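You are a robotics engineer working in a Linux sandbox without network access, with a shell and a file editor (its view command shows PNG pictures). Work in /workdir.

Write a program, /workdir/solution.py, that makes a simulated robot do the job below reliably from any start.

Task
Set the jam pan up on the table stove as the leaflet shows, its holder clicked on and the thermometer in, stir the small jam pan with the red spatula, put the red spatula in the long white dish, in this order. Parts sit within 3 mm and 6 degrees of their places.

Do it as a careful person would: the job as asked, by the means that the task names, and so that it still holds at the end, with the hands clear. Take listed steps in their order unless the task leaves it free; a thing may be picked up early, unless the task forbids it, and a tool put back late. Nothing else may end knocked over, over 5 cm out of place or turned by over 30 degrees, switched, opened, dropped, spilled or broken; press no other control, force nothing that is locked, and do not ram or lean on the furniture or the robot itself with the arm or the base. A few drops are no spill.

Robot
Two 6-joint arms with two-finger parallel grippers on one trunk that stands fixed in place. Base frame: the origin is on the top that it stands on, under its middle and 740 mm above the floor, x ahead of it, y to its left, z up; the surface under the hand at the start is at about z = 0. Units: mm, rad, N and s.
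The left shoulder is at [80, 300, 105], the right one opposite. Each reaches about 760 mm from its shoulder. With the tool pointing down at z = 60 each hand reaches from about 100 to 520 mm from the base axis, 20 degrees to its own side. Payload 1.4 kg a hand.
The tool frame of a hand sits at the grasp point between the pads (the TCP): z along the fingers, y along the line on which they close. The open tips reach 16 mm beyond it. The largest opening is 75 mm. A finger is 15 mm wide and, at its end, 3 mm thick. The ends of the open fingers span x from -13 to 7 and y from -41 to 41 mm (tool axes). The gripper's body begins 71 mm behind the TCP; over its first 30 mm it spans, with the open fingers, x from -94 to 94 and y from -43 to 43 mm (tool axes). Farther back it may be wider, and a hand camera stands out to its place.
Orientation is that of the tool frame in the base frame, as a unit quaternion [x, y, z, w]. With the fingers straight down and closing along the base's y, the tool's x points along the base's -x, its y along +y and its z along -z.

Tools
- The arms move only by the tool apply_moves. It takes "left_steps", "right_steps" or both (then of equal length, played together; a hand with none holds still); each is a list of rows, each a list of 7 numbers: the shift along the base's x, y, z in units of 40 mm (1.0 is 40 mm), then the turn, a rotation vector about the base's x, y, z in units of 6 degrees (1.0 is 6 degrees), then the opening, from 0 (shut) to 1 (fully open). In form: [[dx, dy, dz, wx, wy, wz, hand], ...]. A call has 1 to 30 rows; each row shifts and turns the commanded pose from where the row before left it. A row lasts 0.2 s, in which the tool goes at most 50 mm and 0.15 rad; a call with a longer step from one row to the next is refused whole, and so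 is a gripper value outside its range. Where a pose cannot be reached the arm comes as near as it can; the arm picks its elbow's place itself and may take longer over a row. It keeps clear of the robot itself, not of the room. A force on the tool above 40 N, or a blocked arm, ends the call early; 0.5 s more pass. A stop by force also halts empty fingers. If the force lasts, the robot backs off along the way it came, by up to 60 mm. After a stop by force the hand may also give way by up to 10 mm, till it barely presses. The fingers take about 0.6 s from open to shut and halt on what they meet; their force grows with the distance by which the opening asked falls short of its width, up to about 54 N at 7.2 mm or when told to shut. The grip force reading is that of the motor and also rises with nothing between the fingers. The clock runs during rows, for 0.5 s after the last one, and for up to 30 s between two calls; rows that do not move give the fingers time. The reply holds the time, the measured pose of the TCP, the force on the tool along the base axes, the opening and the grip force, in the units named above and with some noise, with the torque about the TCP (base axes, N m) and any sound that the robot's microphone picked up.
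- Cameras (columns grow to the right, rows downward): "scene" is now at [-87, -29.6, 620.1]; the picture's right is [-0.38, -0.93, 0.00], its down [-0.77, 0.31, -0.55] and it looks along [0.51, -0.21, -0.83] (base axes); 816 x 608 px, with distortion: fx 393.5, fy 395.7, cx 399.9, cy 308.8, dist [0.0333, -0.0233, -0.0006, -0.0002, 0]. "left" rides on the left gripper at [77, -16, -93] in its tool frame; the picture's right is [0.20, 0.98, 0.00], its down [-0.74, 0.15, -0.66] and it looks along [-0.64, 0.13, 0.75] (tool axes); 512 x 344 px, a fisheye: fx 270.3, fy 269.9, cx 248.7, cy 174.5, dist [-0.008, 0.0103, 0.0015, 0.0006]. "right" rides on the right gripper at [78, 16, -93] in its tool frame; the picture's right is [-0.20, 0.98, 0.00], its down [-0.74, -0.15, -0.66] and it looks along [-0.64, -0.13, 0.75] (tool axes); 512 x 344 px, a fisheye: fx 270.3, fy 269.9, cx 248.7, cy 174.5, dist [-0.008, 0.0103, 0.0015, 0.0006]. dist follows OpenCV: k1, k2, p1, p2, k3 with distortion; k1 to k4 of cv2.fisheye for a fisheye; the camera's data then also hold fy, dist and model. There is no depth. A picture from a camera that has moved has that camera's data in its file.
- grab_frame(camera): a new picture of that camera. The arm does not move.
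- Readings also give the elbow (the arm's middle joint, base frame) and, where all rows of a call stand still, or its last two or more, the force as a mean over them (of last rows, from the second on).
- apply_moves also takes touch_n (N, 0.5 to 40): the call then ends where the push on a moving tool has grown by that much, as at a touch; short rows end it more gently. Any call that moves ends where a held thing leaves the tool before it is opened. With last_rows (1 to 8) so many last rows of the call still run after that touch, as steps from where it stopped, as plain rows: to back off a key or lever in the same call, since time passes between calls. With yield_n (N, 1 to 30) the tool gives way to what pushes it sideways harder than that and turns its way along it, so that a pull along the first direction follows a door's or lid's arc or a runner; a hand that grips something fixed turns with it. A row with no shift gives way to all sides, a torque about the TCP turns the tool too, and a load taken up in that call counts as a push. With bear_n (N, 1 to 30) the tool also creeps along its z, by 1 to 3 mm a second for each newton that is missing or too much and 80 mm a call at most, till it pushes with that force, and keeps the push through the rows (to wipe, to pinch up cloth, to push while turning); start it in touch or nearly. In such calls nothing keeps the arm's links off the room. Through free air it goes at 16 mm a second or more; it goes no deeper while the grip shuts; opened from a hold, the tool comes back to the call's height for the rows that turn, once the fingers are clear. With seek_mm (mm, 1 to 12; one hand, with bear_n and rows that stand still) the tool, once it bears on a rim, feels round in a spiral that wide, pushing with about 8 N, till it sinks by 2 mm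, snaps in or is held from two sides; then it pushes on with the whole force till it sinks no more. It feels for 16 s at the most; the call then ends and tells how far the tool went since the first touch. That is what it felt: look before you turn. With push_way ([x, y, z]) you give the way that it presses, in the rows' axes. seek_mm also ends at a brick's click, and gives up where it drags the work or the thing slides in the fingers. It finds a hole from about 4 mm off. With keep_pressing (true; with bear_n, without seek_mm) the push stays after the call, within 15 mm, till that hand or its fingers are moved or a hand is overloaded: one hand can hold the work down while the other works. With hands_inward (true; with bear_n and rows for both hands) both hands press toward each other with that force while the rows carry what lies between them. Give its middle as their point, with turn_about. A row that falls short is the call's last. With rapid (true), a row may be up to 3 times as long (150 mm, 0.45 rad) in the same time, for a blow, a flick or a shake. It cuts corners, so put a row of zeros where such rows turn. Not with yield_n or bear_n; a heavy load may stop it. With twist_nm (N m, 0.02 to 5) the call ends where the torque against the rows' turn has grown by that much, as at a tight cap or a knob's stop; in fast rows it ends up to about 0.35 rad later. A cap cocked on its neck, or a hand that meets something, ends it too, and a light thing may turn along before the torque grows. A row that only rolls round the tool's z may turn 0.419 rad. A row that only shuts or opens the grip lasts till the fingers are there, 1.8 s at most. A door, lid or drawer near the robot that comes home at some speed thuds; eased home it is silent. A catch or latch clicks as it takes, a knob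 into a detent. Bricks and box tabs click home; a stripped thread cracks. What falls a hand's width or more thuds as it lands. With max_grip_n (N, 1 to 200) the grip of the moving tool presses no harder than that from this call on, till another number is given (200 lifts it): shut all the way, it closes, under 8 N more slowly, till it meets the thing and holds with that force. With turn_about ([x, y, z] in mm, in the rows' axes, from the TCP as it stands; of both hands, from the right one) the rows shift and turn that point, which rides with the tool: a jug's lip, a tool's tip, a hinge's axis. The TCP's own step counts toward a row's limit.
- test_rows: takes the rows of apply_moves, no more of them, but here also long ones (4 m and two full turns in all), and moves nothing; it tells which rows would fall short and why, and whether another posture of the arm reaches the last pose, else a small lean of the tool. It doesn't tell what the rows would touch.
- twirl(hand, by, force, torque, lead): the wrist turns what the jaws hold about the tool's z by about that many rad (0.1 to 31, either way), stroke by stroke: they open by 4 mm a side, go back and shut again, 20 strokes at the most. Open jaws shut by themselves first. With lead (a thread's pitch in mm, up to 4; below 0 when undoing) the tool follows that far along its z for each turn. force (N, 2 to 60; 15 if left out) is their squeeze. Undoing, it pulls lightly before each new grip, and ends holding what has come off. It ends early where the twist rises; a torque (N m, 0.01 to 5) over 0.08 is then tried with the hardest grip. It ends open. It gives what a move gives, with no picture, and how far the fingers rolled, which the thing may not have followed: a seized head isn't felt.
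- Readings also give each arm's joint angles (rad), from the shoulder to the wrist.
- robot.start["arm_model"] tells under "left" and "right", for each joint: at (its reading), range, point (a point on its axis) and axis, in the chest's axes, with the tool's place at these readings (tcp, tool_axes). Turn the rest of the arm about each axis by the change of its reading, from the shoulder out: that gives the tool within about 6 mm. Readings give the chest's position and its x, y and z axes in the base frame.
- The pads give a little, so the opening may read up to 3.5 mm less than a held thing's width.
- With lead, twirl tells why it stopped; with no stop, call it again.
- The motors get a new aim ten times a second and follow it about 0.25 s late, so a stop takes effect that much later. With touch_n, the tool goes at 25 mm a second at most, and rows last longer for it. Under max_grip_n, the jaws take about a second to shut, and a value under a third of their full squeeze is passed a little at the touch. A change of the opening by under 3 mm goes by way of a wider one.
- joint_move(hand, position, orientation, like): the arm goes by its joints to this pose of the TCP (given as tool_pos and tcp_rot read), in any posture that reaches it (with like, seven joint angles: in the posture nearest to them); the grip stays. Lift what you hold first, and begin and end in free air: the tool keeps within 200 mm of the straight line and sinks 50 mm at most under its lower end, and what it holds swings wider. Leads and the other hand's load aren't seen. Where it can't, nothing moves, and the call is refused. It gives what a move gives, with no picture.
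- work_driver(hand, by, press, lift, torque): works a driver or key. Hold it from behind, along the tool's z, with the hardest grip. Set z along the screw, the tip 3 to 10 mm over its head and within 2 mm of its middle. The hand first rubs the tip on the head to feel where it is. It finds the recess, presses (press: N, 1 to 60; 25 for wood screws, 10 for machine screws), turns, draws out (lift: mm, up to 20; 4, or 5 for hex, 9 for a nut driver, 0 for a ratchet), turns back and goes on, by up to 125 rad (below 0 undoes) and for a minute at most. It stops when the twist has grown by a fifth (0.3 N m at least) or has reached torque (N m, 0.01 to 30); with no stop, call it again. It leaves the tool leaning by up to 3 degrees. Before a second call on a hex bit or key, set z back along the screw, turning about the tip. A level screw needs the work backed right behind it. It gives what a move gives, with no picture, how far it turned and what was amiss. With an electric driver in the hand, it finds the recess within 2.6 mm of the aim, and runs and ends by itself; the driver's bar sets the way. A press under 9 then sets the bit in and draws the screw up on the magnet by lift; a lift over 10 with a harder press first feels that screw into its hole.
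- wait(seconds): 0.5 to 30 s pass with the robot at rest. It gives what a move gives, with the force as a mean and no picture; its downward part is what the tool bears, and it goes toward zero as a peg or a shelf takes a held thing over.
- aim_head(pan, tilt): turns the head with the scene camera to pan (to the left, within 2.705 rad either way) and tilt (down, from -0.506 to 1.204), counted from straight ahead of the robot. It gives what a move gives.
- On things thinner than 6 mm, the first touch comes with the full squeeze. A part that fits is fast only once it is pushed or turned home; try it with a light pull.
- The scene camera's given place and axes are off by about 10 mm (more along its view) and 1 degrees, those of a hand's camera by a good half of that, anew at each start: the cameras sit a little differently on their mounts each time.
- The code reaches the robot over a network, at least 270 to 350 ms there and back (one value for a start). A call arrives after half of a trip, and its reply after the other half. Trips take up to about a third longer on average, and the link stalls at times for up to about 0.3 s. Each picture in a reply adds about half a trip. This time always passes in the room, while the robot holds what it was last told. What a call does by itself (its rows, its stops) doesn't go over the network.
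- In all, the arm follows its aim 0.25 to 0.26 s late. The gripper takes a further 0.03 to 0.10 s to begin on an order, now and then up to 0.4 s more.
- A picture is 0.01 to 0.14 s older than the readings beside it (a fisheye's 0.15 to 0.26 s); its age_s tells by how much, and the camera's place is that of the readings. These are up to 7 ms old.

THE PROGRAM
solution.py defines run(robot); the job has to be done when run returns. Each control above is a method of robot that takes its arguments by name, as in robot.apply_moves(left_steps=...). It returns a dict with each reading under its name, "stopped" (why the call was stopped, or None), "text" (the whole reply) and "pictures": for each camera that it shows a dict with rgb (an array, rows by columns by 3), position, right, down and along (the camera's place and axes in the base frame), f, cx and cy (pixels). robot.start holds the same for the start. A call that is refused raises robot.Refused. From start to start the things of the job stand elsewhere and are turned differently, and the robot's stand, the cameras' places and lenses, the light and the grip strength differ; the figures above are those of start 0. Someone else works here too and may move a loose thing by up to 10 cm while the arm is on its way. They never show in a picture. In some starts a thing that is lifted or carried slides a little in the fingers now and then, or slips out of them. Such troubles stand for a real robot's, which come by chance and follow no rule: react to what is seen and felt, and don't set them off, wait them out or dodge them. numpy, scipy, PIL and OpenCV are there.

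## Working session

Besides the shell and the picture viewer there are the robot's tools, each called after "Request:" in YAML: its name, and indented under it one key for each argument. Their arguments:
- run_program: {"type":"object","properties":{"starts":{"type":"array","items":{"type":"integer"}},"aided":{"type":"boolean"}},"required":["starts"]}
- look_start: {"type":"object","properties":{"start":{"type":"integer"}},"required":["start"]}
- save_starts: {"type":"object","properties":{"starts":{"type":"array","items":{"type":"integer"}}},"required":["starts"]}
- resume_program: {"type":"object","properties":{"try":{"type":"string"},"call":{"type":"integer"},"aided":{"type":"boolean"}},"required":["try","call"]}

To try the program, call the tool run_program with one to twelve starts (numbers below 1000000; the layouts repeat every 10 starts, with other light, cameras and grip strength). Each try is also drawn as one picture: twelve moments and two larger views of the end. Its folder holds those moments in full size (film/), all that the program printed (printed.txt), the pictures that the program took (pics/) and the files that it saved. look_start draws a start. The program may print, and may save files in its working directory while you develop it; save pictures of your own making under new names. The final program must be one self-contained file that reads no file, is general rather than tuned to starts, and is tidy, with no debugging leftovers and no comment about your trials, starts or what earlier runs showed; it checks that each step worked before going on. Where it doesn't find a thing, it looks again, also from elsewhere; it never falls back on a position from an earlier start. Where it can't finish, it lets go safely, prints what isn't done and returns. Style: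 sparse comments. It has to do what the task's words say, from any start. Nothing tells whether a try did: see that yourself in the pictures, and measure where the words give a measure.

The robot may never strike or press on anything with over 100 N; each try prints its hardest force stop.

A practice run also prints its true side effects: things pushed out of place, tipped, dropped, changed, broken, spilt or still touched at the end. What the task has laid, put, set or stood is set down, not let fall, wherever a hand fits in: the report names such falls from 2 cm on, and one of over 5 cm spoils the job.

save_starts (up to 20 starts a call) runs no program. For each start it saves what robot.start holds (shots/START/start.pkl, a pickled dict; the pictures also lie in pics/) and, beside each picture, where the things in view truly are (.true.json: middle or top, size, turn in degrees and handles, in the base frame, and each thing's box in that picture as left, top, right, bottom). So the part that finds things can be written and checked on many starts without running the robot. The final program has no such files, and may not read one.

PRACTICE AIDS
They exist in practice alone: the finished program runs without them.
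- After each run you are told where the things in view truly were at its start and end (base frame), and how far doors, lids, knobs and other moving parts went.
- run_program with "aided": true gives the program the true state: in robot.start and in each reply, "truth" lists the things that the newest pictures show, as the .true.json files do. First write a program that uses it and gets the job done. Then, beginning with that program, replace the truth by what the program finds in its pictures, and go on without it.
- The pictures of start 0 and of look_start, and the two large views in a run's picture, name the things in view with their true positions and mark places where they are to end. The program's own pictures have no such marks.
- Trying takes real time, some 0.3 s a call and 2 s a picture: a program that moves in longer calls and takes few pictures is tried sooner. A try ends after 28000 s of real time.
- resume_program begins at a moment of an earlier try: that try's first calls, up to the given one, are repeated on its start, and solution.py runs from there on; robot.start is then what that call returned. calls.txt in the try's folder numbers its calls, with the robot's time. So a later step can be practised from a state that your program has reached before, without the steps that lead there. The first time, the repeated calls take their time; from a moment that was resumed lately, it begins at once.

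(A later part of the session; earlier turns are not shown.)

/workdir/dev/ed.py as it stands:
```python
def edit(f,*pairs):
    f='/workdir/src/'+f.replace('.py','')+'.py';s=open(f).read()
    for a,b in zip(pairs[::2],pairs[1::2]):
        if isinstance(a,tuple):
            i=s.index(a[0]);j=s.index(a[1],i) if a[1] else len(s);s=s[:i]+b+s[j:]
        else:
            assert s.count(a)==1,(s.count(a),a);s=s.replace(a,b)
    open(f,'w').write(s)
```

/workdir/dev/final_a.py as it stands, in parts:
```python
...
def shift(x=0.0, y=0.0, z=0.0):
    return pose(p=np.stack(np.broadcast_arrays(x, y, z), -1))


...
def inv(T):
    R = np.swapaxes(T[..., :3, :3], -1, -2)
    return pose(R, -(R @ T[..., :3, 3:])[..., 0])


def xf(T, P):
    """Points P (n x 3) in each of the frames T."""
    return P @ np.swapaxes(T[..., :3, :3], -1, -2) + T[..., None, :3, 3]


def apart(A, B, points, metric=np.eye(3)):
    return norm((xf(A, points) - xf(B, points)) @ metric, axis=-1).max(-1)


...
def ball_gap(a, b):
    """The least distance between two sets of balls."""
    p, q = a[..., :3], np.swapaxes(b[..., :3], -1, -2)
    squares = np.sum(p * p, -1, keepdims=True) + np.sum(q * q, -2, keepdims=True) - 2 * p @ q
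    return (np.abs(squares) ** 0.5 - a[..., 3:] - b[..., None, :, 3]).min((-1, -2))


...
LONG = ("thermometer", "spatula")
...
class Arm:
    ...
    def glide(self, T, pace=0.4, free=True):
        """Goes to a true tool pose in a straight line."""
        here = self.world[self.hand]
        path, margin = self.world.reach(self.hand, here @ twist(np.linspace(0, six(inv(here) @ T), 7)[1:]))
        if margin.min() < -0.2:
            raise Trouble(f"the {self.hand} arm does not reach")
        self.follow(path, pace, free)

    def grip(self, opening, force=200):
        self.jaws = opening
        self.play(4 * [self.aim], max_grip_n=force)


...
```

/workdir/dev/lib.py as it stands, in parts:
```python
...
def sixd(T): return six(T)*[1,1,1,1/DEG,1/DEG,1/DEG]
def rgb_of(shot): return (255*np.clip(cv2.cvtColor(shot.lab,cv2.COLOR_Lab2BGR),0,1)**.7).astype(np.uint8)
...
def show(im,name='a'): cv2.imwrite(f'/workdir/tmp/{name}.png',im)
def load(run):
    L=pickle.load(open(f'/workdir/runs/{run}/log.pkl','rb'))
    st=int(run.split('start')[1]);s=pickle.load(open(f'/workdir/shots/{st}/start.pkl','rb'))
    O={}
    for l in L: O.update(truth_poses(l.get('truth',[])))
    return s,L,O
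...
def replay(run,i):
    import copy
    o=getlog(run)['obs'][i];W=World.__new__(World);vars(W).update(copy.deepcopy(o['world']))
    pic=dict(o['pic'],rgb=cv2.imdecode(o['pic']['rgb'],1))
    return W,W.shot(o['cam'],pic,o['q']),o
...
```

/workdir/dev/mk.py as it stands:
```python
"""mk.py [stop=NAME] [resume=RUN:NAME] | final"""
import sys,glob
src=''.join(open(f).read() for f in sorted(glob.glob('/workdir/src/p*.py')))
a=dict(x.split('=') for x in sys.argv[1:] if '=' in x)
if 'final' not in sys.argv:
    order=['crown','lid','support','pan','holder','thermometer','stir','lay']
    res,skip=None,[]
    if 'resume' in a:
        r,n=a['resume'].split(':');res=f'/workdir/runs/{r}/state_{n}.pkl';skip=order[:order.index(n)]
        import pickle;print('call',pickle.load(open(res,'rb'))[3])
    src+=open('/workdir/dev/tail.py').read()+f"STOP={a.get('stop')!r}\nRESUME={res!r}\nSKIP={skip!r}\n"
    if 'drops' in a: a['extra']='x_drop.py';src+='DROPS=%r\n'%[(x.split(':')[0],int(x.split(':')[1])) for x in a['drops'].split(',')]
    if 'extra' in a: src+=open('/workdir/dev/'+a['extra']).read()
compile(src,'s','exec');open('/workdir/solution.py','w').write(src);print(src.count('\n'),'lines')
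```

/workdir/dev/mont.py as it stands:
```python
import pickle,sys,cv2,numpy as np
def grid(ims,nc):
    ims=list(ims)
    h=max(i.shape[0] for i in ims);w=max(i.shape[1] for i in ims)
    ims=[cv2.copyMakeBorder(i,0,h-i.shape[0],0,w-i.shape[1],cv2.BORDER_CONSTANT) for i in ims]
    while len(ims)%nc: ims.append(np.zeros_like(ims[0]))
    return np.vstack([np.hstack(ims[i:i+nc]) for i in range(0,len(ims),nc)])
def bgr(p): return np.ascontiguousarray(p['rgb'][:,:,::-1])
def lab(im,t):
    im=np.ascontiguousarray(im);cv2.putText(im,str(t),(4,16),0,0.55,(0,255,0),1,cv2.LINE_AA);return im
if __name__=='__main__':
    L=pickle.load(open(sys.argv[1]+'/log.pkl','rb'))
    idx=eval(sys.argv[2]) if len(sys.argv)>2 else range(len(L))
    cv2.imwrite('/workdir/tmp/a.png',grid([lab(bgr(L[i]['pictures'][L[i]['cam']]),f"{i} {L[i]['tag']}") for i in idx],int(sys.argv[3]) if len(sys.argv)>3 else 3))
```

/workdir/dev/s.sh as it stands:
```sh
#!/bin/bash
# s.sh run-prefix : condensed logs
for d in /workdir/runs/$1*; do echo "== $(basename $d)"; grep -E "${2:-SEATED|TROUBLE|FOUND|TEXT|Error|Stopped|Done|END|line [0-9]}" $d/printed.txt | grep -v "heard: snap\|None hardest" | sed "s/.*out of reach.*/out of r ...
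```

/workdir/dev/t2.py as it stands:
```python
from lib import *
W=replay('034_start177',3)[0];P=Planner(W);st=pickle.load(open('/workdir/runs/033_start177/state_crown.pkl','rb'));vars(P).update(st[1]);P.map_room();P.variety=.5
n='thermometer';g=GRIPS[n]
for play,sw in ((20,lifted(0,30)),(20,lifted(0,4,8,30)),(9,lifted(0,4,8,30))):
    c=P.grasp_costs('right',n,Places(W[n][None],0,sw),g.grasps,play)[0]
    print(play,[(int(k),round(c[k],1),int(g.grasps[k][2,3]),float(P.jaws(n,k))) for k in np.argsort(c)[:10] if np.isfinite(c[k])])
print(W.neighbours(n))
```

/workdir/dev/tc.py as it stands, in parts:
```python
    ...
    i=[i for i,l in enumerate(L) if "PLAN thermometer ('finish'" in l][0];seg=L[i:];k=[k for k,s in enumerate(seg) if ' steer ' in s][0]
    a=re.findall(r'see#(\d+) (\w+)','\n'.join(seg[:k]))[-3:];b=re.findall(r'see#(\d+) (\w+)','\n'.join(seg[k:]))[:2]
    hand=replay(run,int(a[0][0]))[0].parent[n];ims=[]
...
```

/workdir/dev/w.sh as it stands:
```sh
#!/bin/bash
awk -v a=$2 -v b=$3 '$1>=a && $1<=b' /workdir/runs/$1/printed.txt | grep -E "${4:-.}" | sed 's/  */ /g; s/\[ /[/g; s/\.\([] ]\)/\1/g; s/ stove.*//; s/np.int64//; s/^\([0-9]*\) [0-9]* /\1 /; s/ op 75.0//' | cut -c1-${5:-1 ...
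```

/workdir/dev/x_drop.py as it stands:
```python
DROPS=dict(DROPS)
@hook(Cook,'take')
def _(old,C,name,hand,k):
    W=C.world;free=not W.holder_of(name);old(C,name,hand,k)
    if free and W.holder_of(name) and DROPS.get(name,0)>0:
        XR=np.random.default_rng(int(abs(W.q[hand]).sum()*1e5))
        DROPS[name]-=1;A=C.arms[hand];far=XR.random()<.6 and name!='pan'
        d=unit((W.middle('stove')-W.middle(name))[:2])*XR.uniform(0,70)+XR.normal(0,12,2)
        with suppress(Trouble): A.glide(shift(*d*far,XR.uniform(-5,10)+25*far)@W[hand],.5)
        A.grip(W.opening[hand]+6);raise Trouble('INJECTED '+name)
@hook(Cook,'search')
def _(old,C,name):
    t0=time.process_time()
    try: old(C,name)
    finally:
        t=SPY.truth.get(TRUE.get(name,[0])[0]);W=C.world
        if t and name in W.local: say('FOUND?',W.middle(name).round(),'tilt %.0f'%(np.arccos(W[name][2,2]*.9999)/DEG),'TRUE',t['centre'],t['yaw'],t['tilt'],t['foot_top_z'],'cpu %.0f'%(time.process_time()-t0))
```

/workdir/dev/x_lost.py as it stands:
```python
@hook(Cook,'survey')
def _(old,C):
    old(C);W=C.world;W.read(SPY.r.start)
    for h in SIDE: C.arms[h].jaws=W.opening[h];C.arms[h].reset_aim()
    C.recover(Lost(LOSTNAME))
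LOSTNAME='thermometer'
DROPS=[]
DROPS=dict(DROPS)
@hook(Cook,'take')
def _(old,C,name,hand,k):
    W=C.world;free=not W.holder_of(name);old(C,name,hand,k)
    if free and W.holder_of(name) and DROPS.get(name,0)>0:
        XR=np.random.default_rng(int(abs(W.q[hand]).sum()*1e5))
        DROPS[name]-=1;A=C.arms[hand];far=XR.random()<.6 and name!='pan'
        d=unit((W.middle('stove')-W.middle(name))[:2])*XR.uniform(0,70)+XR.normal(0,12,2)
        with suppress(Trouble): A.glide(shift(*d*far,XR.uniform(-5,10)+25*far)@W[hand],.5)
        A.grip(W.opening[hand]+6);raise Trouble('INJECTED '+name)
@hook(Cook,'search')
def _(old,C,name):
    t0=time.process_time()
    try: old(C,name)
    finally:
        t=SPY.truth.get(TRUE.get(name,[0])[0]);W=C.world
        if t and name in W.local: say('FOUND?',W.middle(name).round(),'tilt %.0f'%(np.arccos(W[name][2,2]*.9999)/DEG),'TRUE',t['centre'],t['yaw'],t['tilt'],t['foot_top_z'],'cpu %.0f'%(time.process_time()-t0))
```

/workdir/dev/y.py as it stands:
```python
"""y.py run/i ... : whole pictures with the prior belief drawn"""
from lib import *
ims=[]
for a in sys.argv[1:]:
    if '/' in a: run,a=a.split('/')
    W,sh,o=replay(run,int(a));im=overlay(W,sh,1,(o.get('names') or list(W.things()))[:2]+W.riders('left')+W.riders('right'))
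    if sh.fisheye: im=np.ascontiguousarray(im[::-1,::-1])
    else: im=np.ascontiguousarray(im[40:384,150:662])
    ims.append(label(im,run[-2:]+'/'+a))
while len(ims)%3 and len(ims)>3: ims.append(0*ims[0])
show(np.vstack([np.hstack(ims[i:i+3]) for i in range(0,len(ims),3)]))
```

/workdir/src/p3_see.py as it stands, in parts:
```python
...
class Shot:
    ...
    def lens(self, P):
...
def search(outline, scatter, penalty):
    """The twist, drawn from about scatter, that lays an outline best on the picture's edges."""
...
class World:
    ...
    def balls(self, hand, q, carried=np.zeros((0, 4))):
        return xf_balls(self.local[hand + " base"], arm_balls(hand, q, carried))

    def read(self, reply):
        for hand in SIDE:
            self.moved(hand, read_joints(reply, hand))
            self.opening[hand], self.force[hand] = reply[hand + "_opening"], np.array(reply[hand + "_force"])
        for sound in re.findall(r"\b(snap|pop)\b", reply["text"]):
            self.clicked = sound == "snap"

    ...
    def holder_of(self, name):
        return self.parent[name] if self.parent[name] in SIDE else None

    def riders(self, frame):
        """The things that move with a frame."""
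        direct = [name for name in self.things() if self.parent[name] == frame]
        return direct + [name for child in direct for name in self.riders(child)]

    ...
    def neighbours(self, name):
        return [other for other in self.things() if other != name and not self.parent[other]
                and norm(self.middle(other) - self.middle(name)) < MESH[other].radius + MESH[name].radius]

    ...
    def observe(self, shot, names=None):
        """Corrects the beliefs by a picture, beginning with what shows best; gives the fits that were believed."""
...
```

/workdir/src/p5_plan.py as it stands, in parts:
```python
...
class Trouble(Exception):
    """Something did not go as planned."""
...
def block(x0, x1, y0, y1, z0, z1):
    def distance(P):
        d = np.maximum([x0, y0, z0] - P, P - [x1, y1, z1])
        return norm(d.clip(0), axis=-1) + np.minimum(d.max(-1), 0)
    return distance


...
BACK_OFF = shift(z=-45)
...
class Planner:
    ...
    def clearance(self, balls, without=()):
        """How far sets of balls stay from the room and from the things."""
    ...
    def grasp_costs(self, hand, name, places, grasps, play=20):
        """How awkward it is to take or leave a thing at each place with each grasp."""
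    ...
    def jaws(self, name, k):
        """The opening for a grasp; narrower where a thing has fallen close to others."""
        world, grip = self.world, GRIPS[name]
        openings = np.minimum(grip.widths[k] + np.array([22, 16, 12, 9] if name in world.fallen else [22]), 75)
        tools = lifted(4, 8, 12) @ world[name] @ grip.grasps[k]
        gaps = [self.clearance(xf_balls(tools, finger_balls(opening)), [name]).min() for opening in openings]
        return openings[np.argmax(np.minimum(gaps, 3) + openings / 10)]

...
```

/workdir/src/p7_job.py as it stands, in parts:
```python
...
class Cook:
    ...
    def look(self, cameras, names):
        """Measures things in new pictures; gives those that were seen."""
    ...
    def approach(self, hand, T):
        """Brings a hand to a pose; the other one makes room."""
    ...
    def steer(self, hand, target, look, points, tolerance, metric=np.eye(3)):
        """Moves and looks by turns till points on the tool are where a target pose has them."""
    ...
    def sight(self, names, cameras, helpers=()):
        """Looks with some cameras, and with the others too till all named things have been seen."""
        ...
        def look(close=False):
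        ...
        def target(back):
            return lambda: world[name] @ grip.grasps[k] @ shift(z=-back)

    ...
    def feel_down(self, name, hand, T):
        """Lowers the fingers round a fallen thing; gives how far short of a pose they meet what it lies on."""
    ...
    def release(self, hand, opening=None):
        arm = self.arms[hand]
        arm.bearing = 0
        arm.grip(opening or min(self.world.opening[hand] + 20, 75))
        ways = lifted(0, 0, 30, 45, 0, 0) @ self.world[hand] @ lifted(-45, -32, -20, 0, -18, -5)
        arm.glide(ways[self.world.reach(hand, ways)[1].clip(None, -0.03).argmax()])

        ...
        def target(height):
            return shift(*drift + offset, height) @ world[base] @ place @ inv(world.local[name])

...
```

Request:
resume_program:
  try: "032_start177"
  call: 199
  aided: true

```text
start 177: the program ran to its end; ended at 540 s after 88 calls; force stops 1, the hardest at 40 N; side effects: none; picture: runs/035_start177/film.png
truly, at the start (base frame, mm): table stove middle [408.0, -271.0, 36.0], turned 99.0 degrees; brass burner crown middle [350.0, -506.0, 18.0], turned -25.0 degrees; small burner lid middle [445.0, -515.0, 20.0], turned 175.0 degrees; pan support middle [219.0, 59.0, 32.0], turned -104.0 degrees; small jam pan middle [489.0, 52.0, 48.0], turned 176.0 degrees; sugar thermometer middle [341.0, -686.0, 28.0], turned -95.0 degrees; thermometer holder middle [243.0, -496.0, 40.0], turned -95.0 degrees; red spatula middle [342.0, -601.0, 28.0], turned -95.0 degrees; stove dish top [595.0, -630.0, 4.0], turned -90.0 degrees; blue t-shirt middle [354.0, 310.0, 32.0], its own corners (two of the hem, then the upper outer ends) [[350.0, 389.0, 1.0], [358.0, 317.0, 1.0], [256.0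, 261.0, 1.0], [431.0, 365.0, 1.0]], the middle of its top edge [332.0, 226.0, 5.0], 20% lying open; tool board middle [353.0, -587.0, 20.0], turned -95.0 degrees; green jar cloth middle [628.0, 315.0, 15.0], its own corners [[594.0, 358.0, 3.0], [609.0, 224.0, 35.0], [683.0, 219.0, 10.0], [699.0, 363.0, 1.0]], 39% lying open; pan board middle [368.0, 58.0, 5.0], turned -92.0 degrees; checked tea towel middle [330.0, -828.0, 26.0], its own corners [[342.0, -760.0, 1.0], [235.0, -794.0, 1.0], [270.0, -888.0, 1.0], [355.0, -780.0, 38.0]], 21% lying open
truly, at the end (base frame, mm): table stove middle [408.0, -271.0, 36.0], turned 99.0 degrees; brass burner crown middle [401.0, -272.0, 64.0], turned 99.0 degrees; small burner lid middle [400.0, -272.0, 74.0], turned -148.0 degrees; pan support middle [402.0, -272.0, 78.0], turned -172.0 degrees; small jam pan middle [399.0, -274.0, 130.0], turned 100.0 degrees; sugar thermometer middle [386.0, -647.0, 15.0], turned -112.0 degrees; thermometer holder middle [335.0, -285.0, 167.0], turned 100.0 degrees; red spatula middle [351.0, -605.0, 28.0], turned -95.0 degrees; stove dish top [595.0, -630.0, 4.0], turned -90.0 degrees; tool board middle [354.0, -587.0, 20.0], turned -95.0 degrees; checked tea towel middle [330.0, -828.0, 26.0], its own corners [[342.0, -760.0, 1.0], [235.0, -794.0, 1.0], [270.0, -888.0, 1.0], [355.0, -780.0, 38.0]], 21% lying open; blue t-shirt middle [354.0, 310.0, 32.0], its own corners (two of the hem, then the upper outer ends) [[350.0, 389.0, 1.0], [358.0, 317.0, 1.0], [256.0, 261.0, 1.0], [431.0, 365.0, 1.0]], the middle of its top edge [332.0, 226.0, 5.0], 20% lying open; long white dish middle [595.0, -630.0, 8.0], turned -90.0 degrees; pan board middle [368.0, 57.0, 5.0], turned -92.0 degrees
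```

```bash
cd /workdir/dev; ./w.sh 035_start177 0 215 . 120; ./s.sh 035 "TROUBLE|FOUND\?|TEXT|Error|Stopped|Done|PLAN"
```

```text
191 TROUBLE the thermometer is not where it was
192 go l 4 [222 237 188] off [-1.1 1.6 -1.2] F [-1 1 -2] op 74.9
193 go r 6 [340 -608 165] off [1 -1 -0.6] F [4 -3 3] op 74.9
196 see#2 scene therm --
196 see#2 left therm --
196 see#2 right therm 1.47/0.83 d2.4
196 FOUND thermometer [307.5 -616.1 3.5 -59.5 79.9 -84.4]
196 FOUND? [405 -648 8] tilt 88 TRUE [390.0, -646.0, 15.0] -108.0 89 [8.0, 23.0] cpu 5
196 STATE thermometer cpu 6
196 PLAN thermometer ('take', 'right', (207))
197 go r 8 [451 -662 72] off [-0.7 -0.8 4.3] F [-4 5 -2] op 50.9
198 see#3 right therm 1.29/0.45 d2.6 spatu 1.50/0.23 d1.6 dish 1.08/0.95 d2.9
199 go r 4 [464 -669 42] off [-2.4 -1.6 0.3] F [-6 5 -1] op 50.9
200 go r 5 [466 -664 36] off [-0.6 3.6 -5.5] F [-6 4 -0] op 50.9
201 go r 1 [465 -666 41] off [-1.5 1 -1.1] F [-4 5 -1] op 50.9
202 see#4 right therm 1.26/0.50 d2.3
202 steer 4 calls [-2.1 -0.2 -1.2 -0.2 0.1 0.3]
203 go r 2 [475 -670 32] off [1.9 -0.6 1 ] F [-3 3 0] op 50.9
204 go r 3 [482 -676 28] off [2.3 -4 9.2] F [-8 6 2] op 50.9
205 go r 1 [481 -673 28] off [4.1 -2.3 3.9] F [7 -4 2] op 50.9
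206 go r 1 [480 -674 28] off [3.2 -2.9 3.5] F [1 -0 4] op 50.9
207 go r 1 [480 -674 27] off [2.9 -3.1 2.6] F [-3 -1 7] op 50.9
208 go r 1 [480 -673 27] off [3.3 -2.7 2.9] F [3 -4 4] op 50.9
209 see#5 right therm 1.18/0.47 d3.4
210 go r 2 [475 -670 28] off [-0.9 0.2 4 ] F [-5 5 0] op 50.9
211 go r 1 [476 -669 27] off [-0.2 1.5 2.9] F [0 -3 12] op 50.9
212 go r 5 [476 -670 27] off [-0.4 0.9 3 ] F [-6 5 -0] op 50.9
213 go r 5 [475 -670 27] off [-1.5 0.7 2.2] F [-6 6 0] op 50.9
214 see#6 right therm 1.23/0.50 d1.0
215 go r 5 [476 -671 28] off [-0.4 -1.1 4 ] F [-7 5 1] op 50.9
== 035_start177
191 TROUBLE the thermometer is not where it was
196 FOUND? [405 -648 8] tilt 88 TRUE [390, -646, 15] -108.0 89 [8, 23] cpu 5
196 PLAN thermometer ('take', 'right', (207))
230 TROUBLE the right hand does not get to its aim
230 PLAN thermometer ('take', 'right', (17))
236 TROUBLE the right hand does not get to its aim
236 PLAN thermometer ('take', 'right', (111))
243 TROUBLE something is in the way beside the thermometer
243 PLAN thermometer ('take', 'right', (114))
249 TEXT stopped in row 5 (right hand): the force on the tool passed its limit at 40 N (the readings are from after the stop); the commanded pose is now the measured one 
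249 TROUBLE the right arm stopped in row 5 (right hand): the force on the tool passed its limit at 40 N (the readings are from after the stop); the commanded pose is now 
249 PLAN thermometer ('take', 'right', (113))
256 TROUBLE the right hand does not get to its aim
256 PLAN thermometer ('take', 'right', (112))
264 TROUBLE something is in the way beside the thermometer
264 PLAN thermometer ('take', 'right', (19))
270 TROUBLE the right hand does not get to its aim
270 PLAN thermometer ('take', 'right', (19))
Stopped because the right hand does not get to its aim.
```

```bash
cd /workdir/dev; ./w.sh 035_start177 216 256 . 100; python y.py 035_start177/5 6 9 11 13 15
```

```text
216 go r 1 [475 -671 26] off [-1.2 -0.3 2.3] F [-0 -3 11] op 50.9
217 go r 5 [477 -672 28] off [0 -1.5 3.7] F [-8 5 2] op 50.9
218 go r 1 [476 -671 26] off [-0.6 -0.9 2.1] F [-1 -2 12] op 50.9
219 see#7 right therm 1.18/0.50 d0.7
220 go r 5 [478 -671 28] off [1 -0.5 3.9] F [-8 6 4] op 50.9
221 go r 1 [476 -671 26] off [-0.1 -0.6 1.9] F [-1 0 11] op 50.9
222 go r 5 [478 -672 27] off [1.7 -1.4 2.8] F [-8 5 5] op 50.9
223 go r 5 [479 -673 26] off [2.2 -2 2.5] F [-6 6 4] op 50.9
224 see#8 right therm 1.19/0.47 d0.3
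225 go r 1 [479 -673 29] off [2.2 -2.1 5.1] F [4 -6 2] op 50.9
226 go r 1 [480 -672 27] off [3.1 -2 3.5] F [-7 5 5] op 50.9
227 go r 1 [479 -672 28] off [2.3 -1.3 4.3] F [6 -4 3] op 50.9
228 go r 1 [480 -673 27] off [3.1 -2.1 3.4] F [-7 6 5] op 50.9
229 see#9 right therm 1.21/0.48 d0.3
230 go r 2 [485 -679 30] off [2.6 -2.9 2.3] F [5 -5 1] op 50.9
230 steer 26 calls [12.2 5.7 -0.8 -0.9 3.2 0.6]
230 TROUBLE the right hand does not get to its aim
230 PLAN thermometer ('take', 'right', (17))
231 go r 7 [368 -632 70] off [1.5 1.3 1.3] F [-6 5 -3] op 38.1
232 see#10 right therm 1.32/0.79 d6.4 spatu 1.07/0.47 d1.8 dish 0.99/0.54 d1.6
233 go r 4 [365 -632 48] off [-5 1.8 8.5] F [3 -3 11] op 38.1
234 go r 2 [366 -632 47] off [-4.8 1.9 8 ] F [1 -3 12] op 38.1
235 go r 2 [366 -632 47] off [-4.4 1.6 8 ] F [-1 -1 14] op 38.1
236 go r 3 [369 -632 71] off [1.5 0.5 0.6] F [-6 5 -2] op 38.1
236 steer 4 calls [4 -0.3 31.3 0.4 -0.3 3.4]
236 TROUBLE the right hand does not get to its aim
236 PLAN thermometer ('take', 'right', (111))
237 go r 4 [398 -641 65] off [0.3 2.6 -1.1] F [5 -5 1] op 50.9
238 see#11 right therm 1.37/0.75 d4.9 spatu 1.28/0.37 d2.4 dish 1.14/0.80 d2.9
239 go r 4 [407 -648 42] off [-1.6 0.2 0.9] F [0 1 3] op 50.9
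240 see#12 right therm 1.24/0.70 d1.2
240 steer 2 calls [-1.3 0.5 2.2 0.4 -0.2 -0.2]
241 go r 3 [407 -648 40] off [-6.5 2.7 13.3] F [-2 -1 10] op 50.9
242 go r 3 [403 -645 60] off [0.5 0.2 1.1] F [-1 1 -2] op 50.9
243 see#13 right therm 1.32/0.69 d1.1 spatu 1.22/0.36 d1.0 dish 1.08/0.80 d1.8
243 TROUBLE something is in the way beside the thermometer
243 PLAN thermometer ('take', 'right', (114))
244 go r 4 [388 -642 68] off [-0.6 -1.9 -2.2] F [4 -3 0] op 50.9
245 see#14 right therm 1.47/0.69 d0.8 spatu 1.24/0.33 d1.0 dish 1.07/0.86 d1.6
246 go r 4 [402 -646 42] off [-0.9 -0.4 -2 ] F [-5 3 -1] op 50.9
247 see#15 right therm 1.19/0.67 d1.0
247 steer 2 calls [-1.7 0.3 -1.8 0.1 0.1 -0.4]
248 go r 2 [407 -650 41] off [-1.6 -1.6 8.7] F [-6 4 3] op 50.9
249 TEXT stopped in row 5 (right hand): the force on the tool passed its limit at 40 N (the readings
249 TROUBLE the right arm stopped in row 5 (right hand): the force on the tool passed its limit at 4
249 PLAN thermometer ('take', 'right', (113))
250 go r 2 [391 -643 66] off [-0.2 -2.3 1.9] F [3 -3 0] op 50.9
251 see#16 right therm 1.41/0.69 d1.1 spatu 1.23/0.33 d1.0 dish 1.02/0.85 d1.7
252 go r 4 [401 -643 40] off [-4.3 3.8 2 ] F [-8 6 2] op 50.9
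253 go r 1 [401 -644 40] off [-4.2 3.3 2.1] F [-6 4 5] op 51.2
254 go r 1 [401 -644 40] off [-4.4 3.2 2 ] F [-6 3 8] op 51.2
255 go r 1 [401 -643 39] off [-4.5 3.4 1.1] F [-10 6 8] op 50.9
256 go r 4 [391 -639 59] off [-0.1 3.9 -6.9] F [3 -3 -1] op 50.9
256 steer 5 calls [-4.1 -2.1 25.9 0.9 -0.6 -0.4]
256 TROUBLE the right hand does not get to its aim
256 PLAN thermometer ('take', 'right', (112))
```

View /workdir/tmp/a.png

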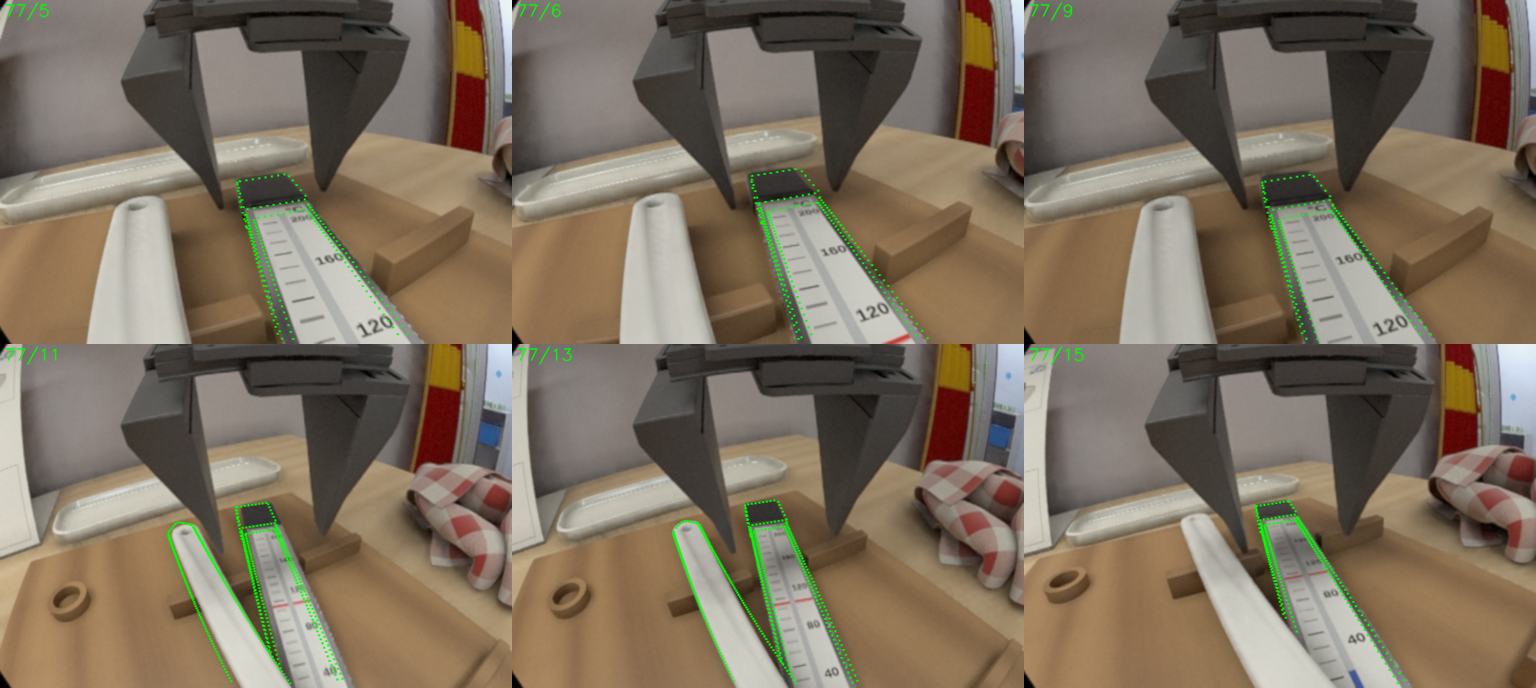

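```bash
cd /workdir/dev; cat > t3.py <<'E'
from lib import *
st=pickle.load(open('/workdir/runs/033_start177/state_crown.pkl','rb'));first=st[1]['first']
ims=[]
import re
L=open('/workdir/runs/033_start177/printed.txt').read()
ids=[int(re.search(r'see#(\d+)',L[L.index('PLAN '+n):]).group(1)) for n in LONG]
for run,i in (('033_start177',ids[0]),('033_start177',ids[1]),('035_start177',11)):
    W,sh,o=replay(run,i);W.observe(sh,LONG);im=cv2.resize(rgb_of(sh),None,fx=2,fy=2)
    for n,zs in (('thermometer',(32,153)),('spatula',(40,185))):
        print(i,n,sixd(inv(first[n])@W[n]).round(1))
        T=W[n] if not W.parent[n] and n not in W.fallen else first[n]
        for z in zs:
            P=np.array([(-24,6,z-2),(24,6,z-2),(24,6,z+2),(-24,6,z+2)],float);uv=sh.lens(xf(inv(sh.T)@T,P))*2
            cv2.polylines(im,[np.int32(uv)],True,(0,255,0),1)
    ims.append(np.ascontiguousarray(im[::-1,::-1][250:,200:850]))
show(np.hstack(ims))
E
python t3.py
```

```text
86 thermometer [ 2.6  0.7  3.5  0.1 -0.5  0.1]
86 spatula [-0.4 -1.   1.2 -0.2  0.  -0.1]
122 thermometer [-396.5  -71.6   65.9   90.   -11.5    9.5]
122 spatula [ 1.2 -0.   2.6 -0.1 -0.1 -0.1]
11 thermometer [-70.8  13.7  50.9   0.   16.1  -1.1]
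11 spatula [ 1.5 -0.   5.2  0.2 -0.6 -0.2]
```

View /workdir/tmp/a.png

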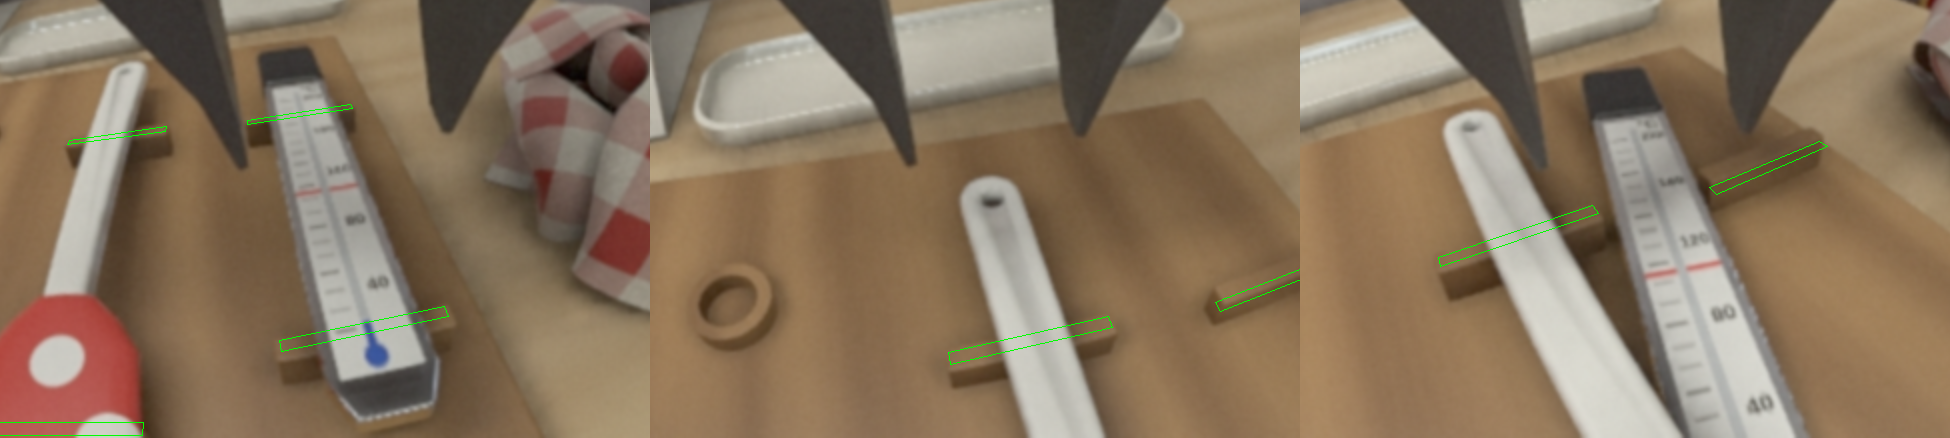

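```bash
cd /workdir/dev; cat > e.py <<'E'
from ed import edit
edit('p1_geo','((15.5, 2), (6, 3),','((15.5, 3), (6, 3),')
edit('p5_plan',
'[block(-24, 24, 6, 17, z - 2, z + 2) for z in (32, 153)]','[block(-25, 25, 6, 30, z - 4, z + 4) for z in (31, 152)]',
'[block(-24, 24, 6, 17, z - 2, z + 2) for z in (40, 185)]','[block(-25, 25, 6, 30, z - 4, z + 4) for z in (39, 183)]',
('''            gap = 1.5 * self.variety''','''        return costs + np.reshape'''),
'''            gap = np.min([self.clearance(balls, [name, *world.riders(name)]).min(1),
                          ball_gap(balls[:, 0, 10:25], balls[:, 0, :5]) - 8, ball_gap(balls[:, 1], shoulder)], 0)
            tightness = np.where(gap > -1 - 1.5 * self.variety, 5 / (gap.clip(-1) + 2) - (gap + 1).clip(None, 0), np.inf)
            costs[ok] = 0.12 / margin[ok].clip(0.015) + tightness
''',
'''                entry[hand] = care * self.grasp_costs(hand, name, here, grip.grasps, play)[0] + choice + way.clip(0, 0.5)
''','''                entry[hand] = care * self.grasp_costs(hand, name, here, grip.grasps, play)[0]
                entry[hand] += choice + way.clip(0, 0.5)
''')
edit('p7_job',
'''        giver, tips = world.holder_of(name), np.array([(0, -20, 12), (0, 20, 12)])
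''','''        giver, tips, floor = world.holder_of(name), np.array([(0, -20, 12), (0, 20, 12)]), -np.inf
''',
'''            before = target(0)()
''','''            before = target(0)
''',
'''            if apart(before, target(0)(), tips) > 12:''','''            if apart(before, target(0), tips) > 12:''',
('''            return lambda: world[name] @ grip.grasps[k] @ shift(z=-back)''','''        arm.lead = lead
        arm.grip(0, grip.force)'''),
'''            T = world[name] @ grip.grasps[k] @ shift(z=-back)
            return shift(z=max(floor - T[2, 3], 0)) @ T

        arm.jaws = jaws = self.planner.jaws(name, k)
        self.approach(hand, target(55))
        self.sight([name], [hand], world.neighbours(name) if name in world.fallen else ())
        if apart(world[hand], target(55), tips) > 30:
            return
        self.planner.failures[name][k] += 1
        self.steer(hand, partial(target, 25), look, tips, 2.5)
        lead, metric = arm.lead.copy(), np.eye(3)
        if name in world.fallen:
            floor, metric = self.feel_down(name, hand, target(0)) + 1, np.diag([0.7, 0.7, 0.5])
        self.steer(hand, partial(target, 0), partial(look, True), tips, 1.2, metric)
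''',
('''        """Lowers the fingers round a fallen''','''    def release('''),
'''        """Lowers the fingers round a fallen thing, a little past a pose; gives the height at which they end."""
        world, arm = self.world, self.arms[hand]
        for aim, most in ((T @ shift(z=-11), 7), (shift(z=-4) @ T, 15)):
            arm.glide(aim, 0.3, False)
            if (world[hand] - aim)[2, 3] > most:
                arm.glide(T @ BACK_OFF)
                self.look([hand], [name, *world.neighbours(name)])
                raise Trouble(f"something is in the way beside the {name}")
        return world[hand][2, 3]

''')
E
python e.py; awk 'length>120{print FILENAME": "FNR}' ../src/*; python t2.py | sed 's/np.float64//g'; python mk.py resume=033_start177:thermometer extra=x_lost.py
```

```text
../src/p5_plan.py: 254
20 [(207, (1.1), 180, 50.7), (16, (5.3), 74, 37.7), (18, (5.7), 72, 37.7), (20, (5.9), 70, 37.7)]
20 [(207, (1.1), 180, 50.7)]
9 [(207, (1.1), 180, 50.7), (16, (5.3), 74, 37.7), (18, (5.5), 72, 37.7), (20, (5.9), 70, 37.7), (206, (6.0), 183, 50.7)]
['spatula', 'dish']
call 189
2211 lines
```

Request:
resume_program:
  try: "032_start177"
  call: 199
  aided: true

```text
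start 177: the program ran to its end; ended at 730 s after 168 calls; force stops 0; side effects: none; picture: runs/036_start177/film.png
truly, at the start (base frame, mm): table stove middle [408.0, -271.0, 36.0], turned 99.0 degrees; brass burner crown middle [350.0, -506.0, 18.0], turned -25.0 degrees; small burner lid middle [445.0, -515.0, 20.0], turned 175.0 degrees; pan support middle [219.0, 59.0, 32.0], turned -104.0 degrees; small jam pan middle [489.0, 52.0, 48.0], turned 176.0 degrees; sugar thermometer middle [341.0, -686.0, 28.0], turned -95.0 degrees; thermometer holder middle [243.0, -496.0, 40.0], turned -95.0 degrees; red spatula middle [342.0, -601.0, 28.0], turned -95.0 degrees; stove dish top [595.0, -630.0, 4.0], turned -90.0 degrees; blue t-shirt middle [354.0, 310.0, 32.0], its own corners (two of the hem, then the upper outer ends) [[350.0, 389.0, 1.0], [358.0, 317.0, 1.0], [256.0, 261.0, 1.0], [431.0, 365.0, 1.0]], the middle of its top edge [332.0, 226.0, 5.0], 20% lying open; tool board middle [353.0, -587.0, 20.0], turned -95.0 degrees; green jar cloth middle [628.0, 315.0, 15.0], its own corners [[594.0, 358.0, 3.0], [609.0, 224.0, 35.0], [683.0, 219.0, 10.0], [699.0, 363.0, 1.0]], 39% lying open; pan board middle [368.0, 58.0, 5.0], turned -92.0 degrees; checked tea towel middle [330.0, -828.0, 26.0], its own corners [[342.0, -760.0, 1.0], [235.0, -794.0, 1.0], [270.0, -888.0, 1.0], [355.0, -780.0, 38.0]], 21% lying open
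truly, at the end (base frame, mm): table stove middle [408.0, -271.0, 36.0], turned 99.0 degrees; pan support middle [402.0, -272.0, 78.0], turned -172.0 degrees; small jam pan middle [399.0, -274.0, 130.0], turned 100.0 degrees; sugar thermometer middle [340.0, -284.0, 199.0], turned -82.0 degrees; thermometer holder middle [335.0, -285.0, 167.0], turned 100.0 degrees; red spatula middle [597.0, -631.0, 9.0], turned 1.0 degrees; stove dish top [595.0, -630.0, 4.0], turned -90.0 degrees; pan board middle [368.0, 57.0, 5.0], turned -92.0 degrees; blue t-shirt middle [354.0, 310.0, 32.0], its own corners (two of the hem, then the upper outer ends) [[350.0, 389.0, 1.0], [358.0, 317.0, 1.0], [256.0, 261.0, 1.0], [431.0, 365.0, 1.0]], the middle of its top edge [332.0, 226.0, 5.0], 20% lying open; green jar cloth middle [628.0, 315.0, 15.0], its own corners [[594.0, 358.0, 3.0], [609.0, 224.0, 35.0], [683.0, 219.0, 10.0], [699.0, 363.0, 1.0]], 39% lying open
```

```bash
cd /workdir/dev; ./w.sh 036_start177 196 215 . 100; ./s.sh 036 "TROUBLE|FOUND\?|TEXT|Error|Stopped|Done|PLAN"
```

```text
196 see#2 scene therm --
196 see#2 left therm --
196 see#2 right therm 1.50/0.82 d2.4
196 FOUND thermometer [307.5 -616.1 3.4 -59.4 80 -84.3]
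196 FOUND? [405 -648 7] tilt 88 TRUE [390.0, -646.0, 15.0] -108.0 89 [8.0, 23.0] cpu 5
196 STATE thermometer cpu 6
196 PLAN thermometer ('take', 'right', (207))
197 go r 8 [451 -661 70] off [-0.2 0.2 3.3] F [-4 6 -2] op 50.9
198 see#3 right therm 1.30/0.46 d2.4 spatu 1.49/0.23 d1.5 dish 1.08/0.95 d2.8
199 go r 4 [465 -669 43] off [-2.1 -1.9 0.7] F [-5 5 -2] op 50.9
200 go r 5 [467 -664 41] off [0.1 2.5 -1.3] F [-6 4 -1] op 50.9
201 go r 5 [466 -667 42] off [-0.6 0.2 -0.1] F [-6 7 -1] op 50.9
202 see#4 right therm 1.22/0.49 d3.5
202 steer 4 calls [-0.6 -0 -1 -0.3 0.9 0.1]
203 go r 3 [471 -669 30] off [-2.1 0.6 -1 ] F [-7 6 -0] op 50.9
204 go r 3 [478 -674 28] off [-0.4 -2.2 10.2] F [-8 5 2] op 50.9
205 go r 5 [478 -671 28] off [0.1 0.3 -0.4] F [-6 5 -0] op 50.9
206 see#5 right therm 1.17/0.48 d2.9
206 steer 2 calls [0.4 -0.8 -1 -0.1 0.7 0.3]
207 grip right (0, 25) 29.4 21.7
208 go r 6 [480 -671 68] off [0.7 0.2 0.3] F [-7 6 -2] op 29.4
209 see#6 right therm 1.17/0.43 d1.2
209 PLAN thermometer ('pass', 'right', (121))
210 go r 23 [460 70 314] off [1.7 2.4 -0.9] F [6 2 0] op 29.4
211 go l 24 [374 128 329] off [-2.5 -2.1 1.3] F [3 0 2] op 50.9
212 see#7 left therm 0.95/0.91 d8.3
213 go l 5 [387 100 324] off [2.4 0.3 -6.3] F [-2 2 -4] op 50.9
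214 go l 1 [383 100 331] off [-0.1 -0.1 0.6] F [0 2 -2] op 50.9
215 see#8 left therm 0.89/0.76 d0.8
215 steer 3 calls [0.2 -0.8 -0.1 0.3 -0.3 0.2]
== 036_start177
191 TROUBLE the thermometer is not where it was
196 FOUND? [405 -648 7] tilt 88 TRUE [390, -646, 15] -108.0 89 [8, 23] cpu 5
196 PLAN thermometer ('take', 'right', (207))
209 PLAN thermometer ('pass', 'right', (121))
229 PLAN thermometer ('pass', 'left', (194))
244 PLAN thermometer ('finish', 'right', (1))
267 PLAN spatula ('take', 'right', (70))
280 PLAN spatula ('pass', 'right', (26))
298 PLAN spatula ('pass', 'left', (68))
313 PLAN spatula ('finish', 'right', (7))
336 PLAN spatula ('finish', 'right', (43))
Done: the stove is set up, the jam is stirred and the spatula lies in the dish.
```

```bash
cd /workdir/dev; cat > e.py <<'E'
from ed import edit
edit('p5_plan',
('''            tightness = np.where(''','''        return costs + np.reshape'''),
'''            strain = 0.12 / margin[ok].clip(0.015) + 5 / (gap.clip(-1) + 2) - (gap + 1).clip(None, 0)
            costs[ok] = np.where(gap > -1 - 1.5 * self.variety, strain, np.inf)
''')
E
python e.py; awk 'length>120{print FILENAME": "FNR}' ../src/*; python mk.py drops=crown:1,lid:1,holder:1,thermometer:2,spatula:1
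```

```text
2205 lines
```

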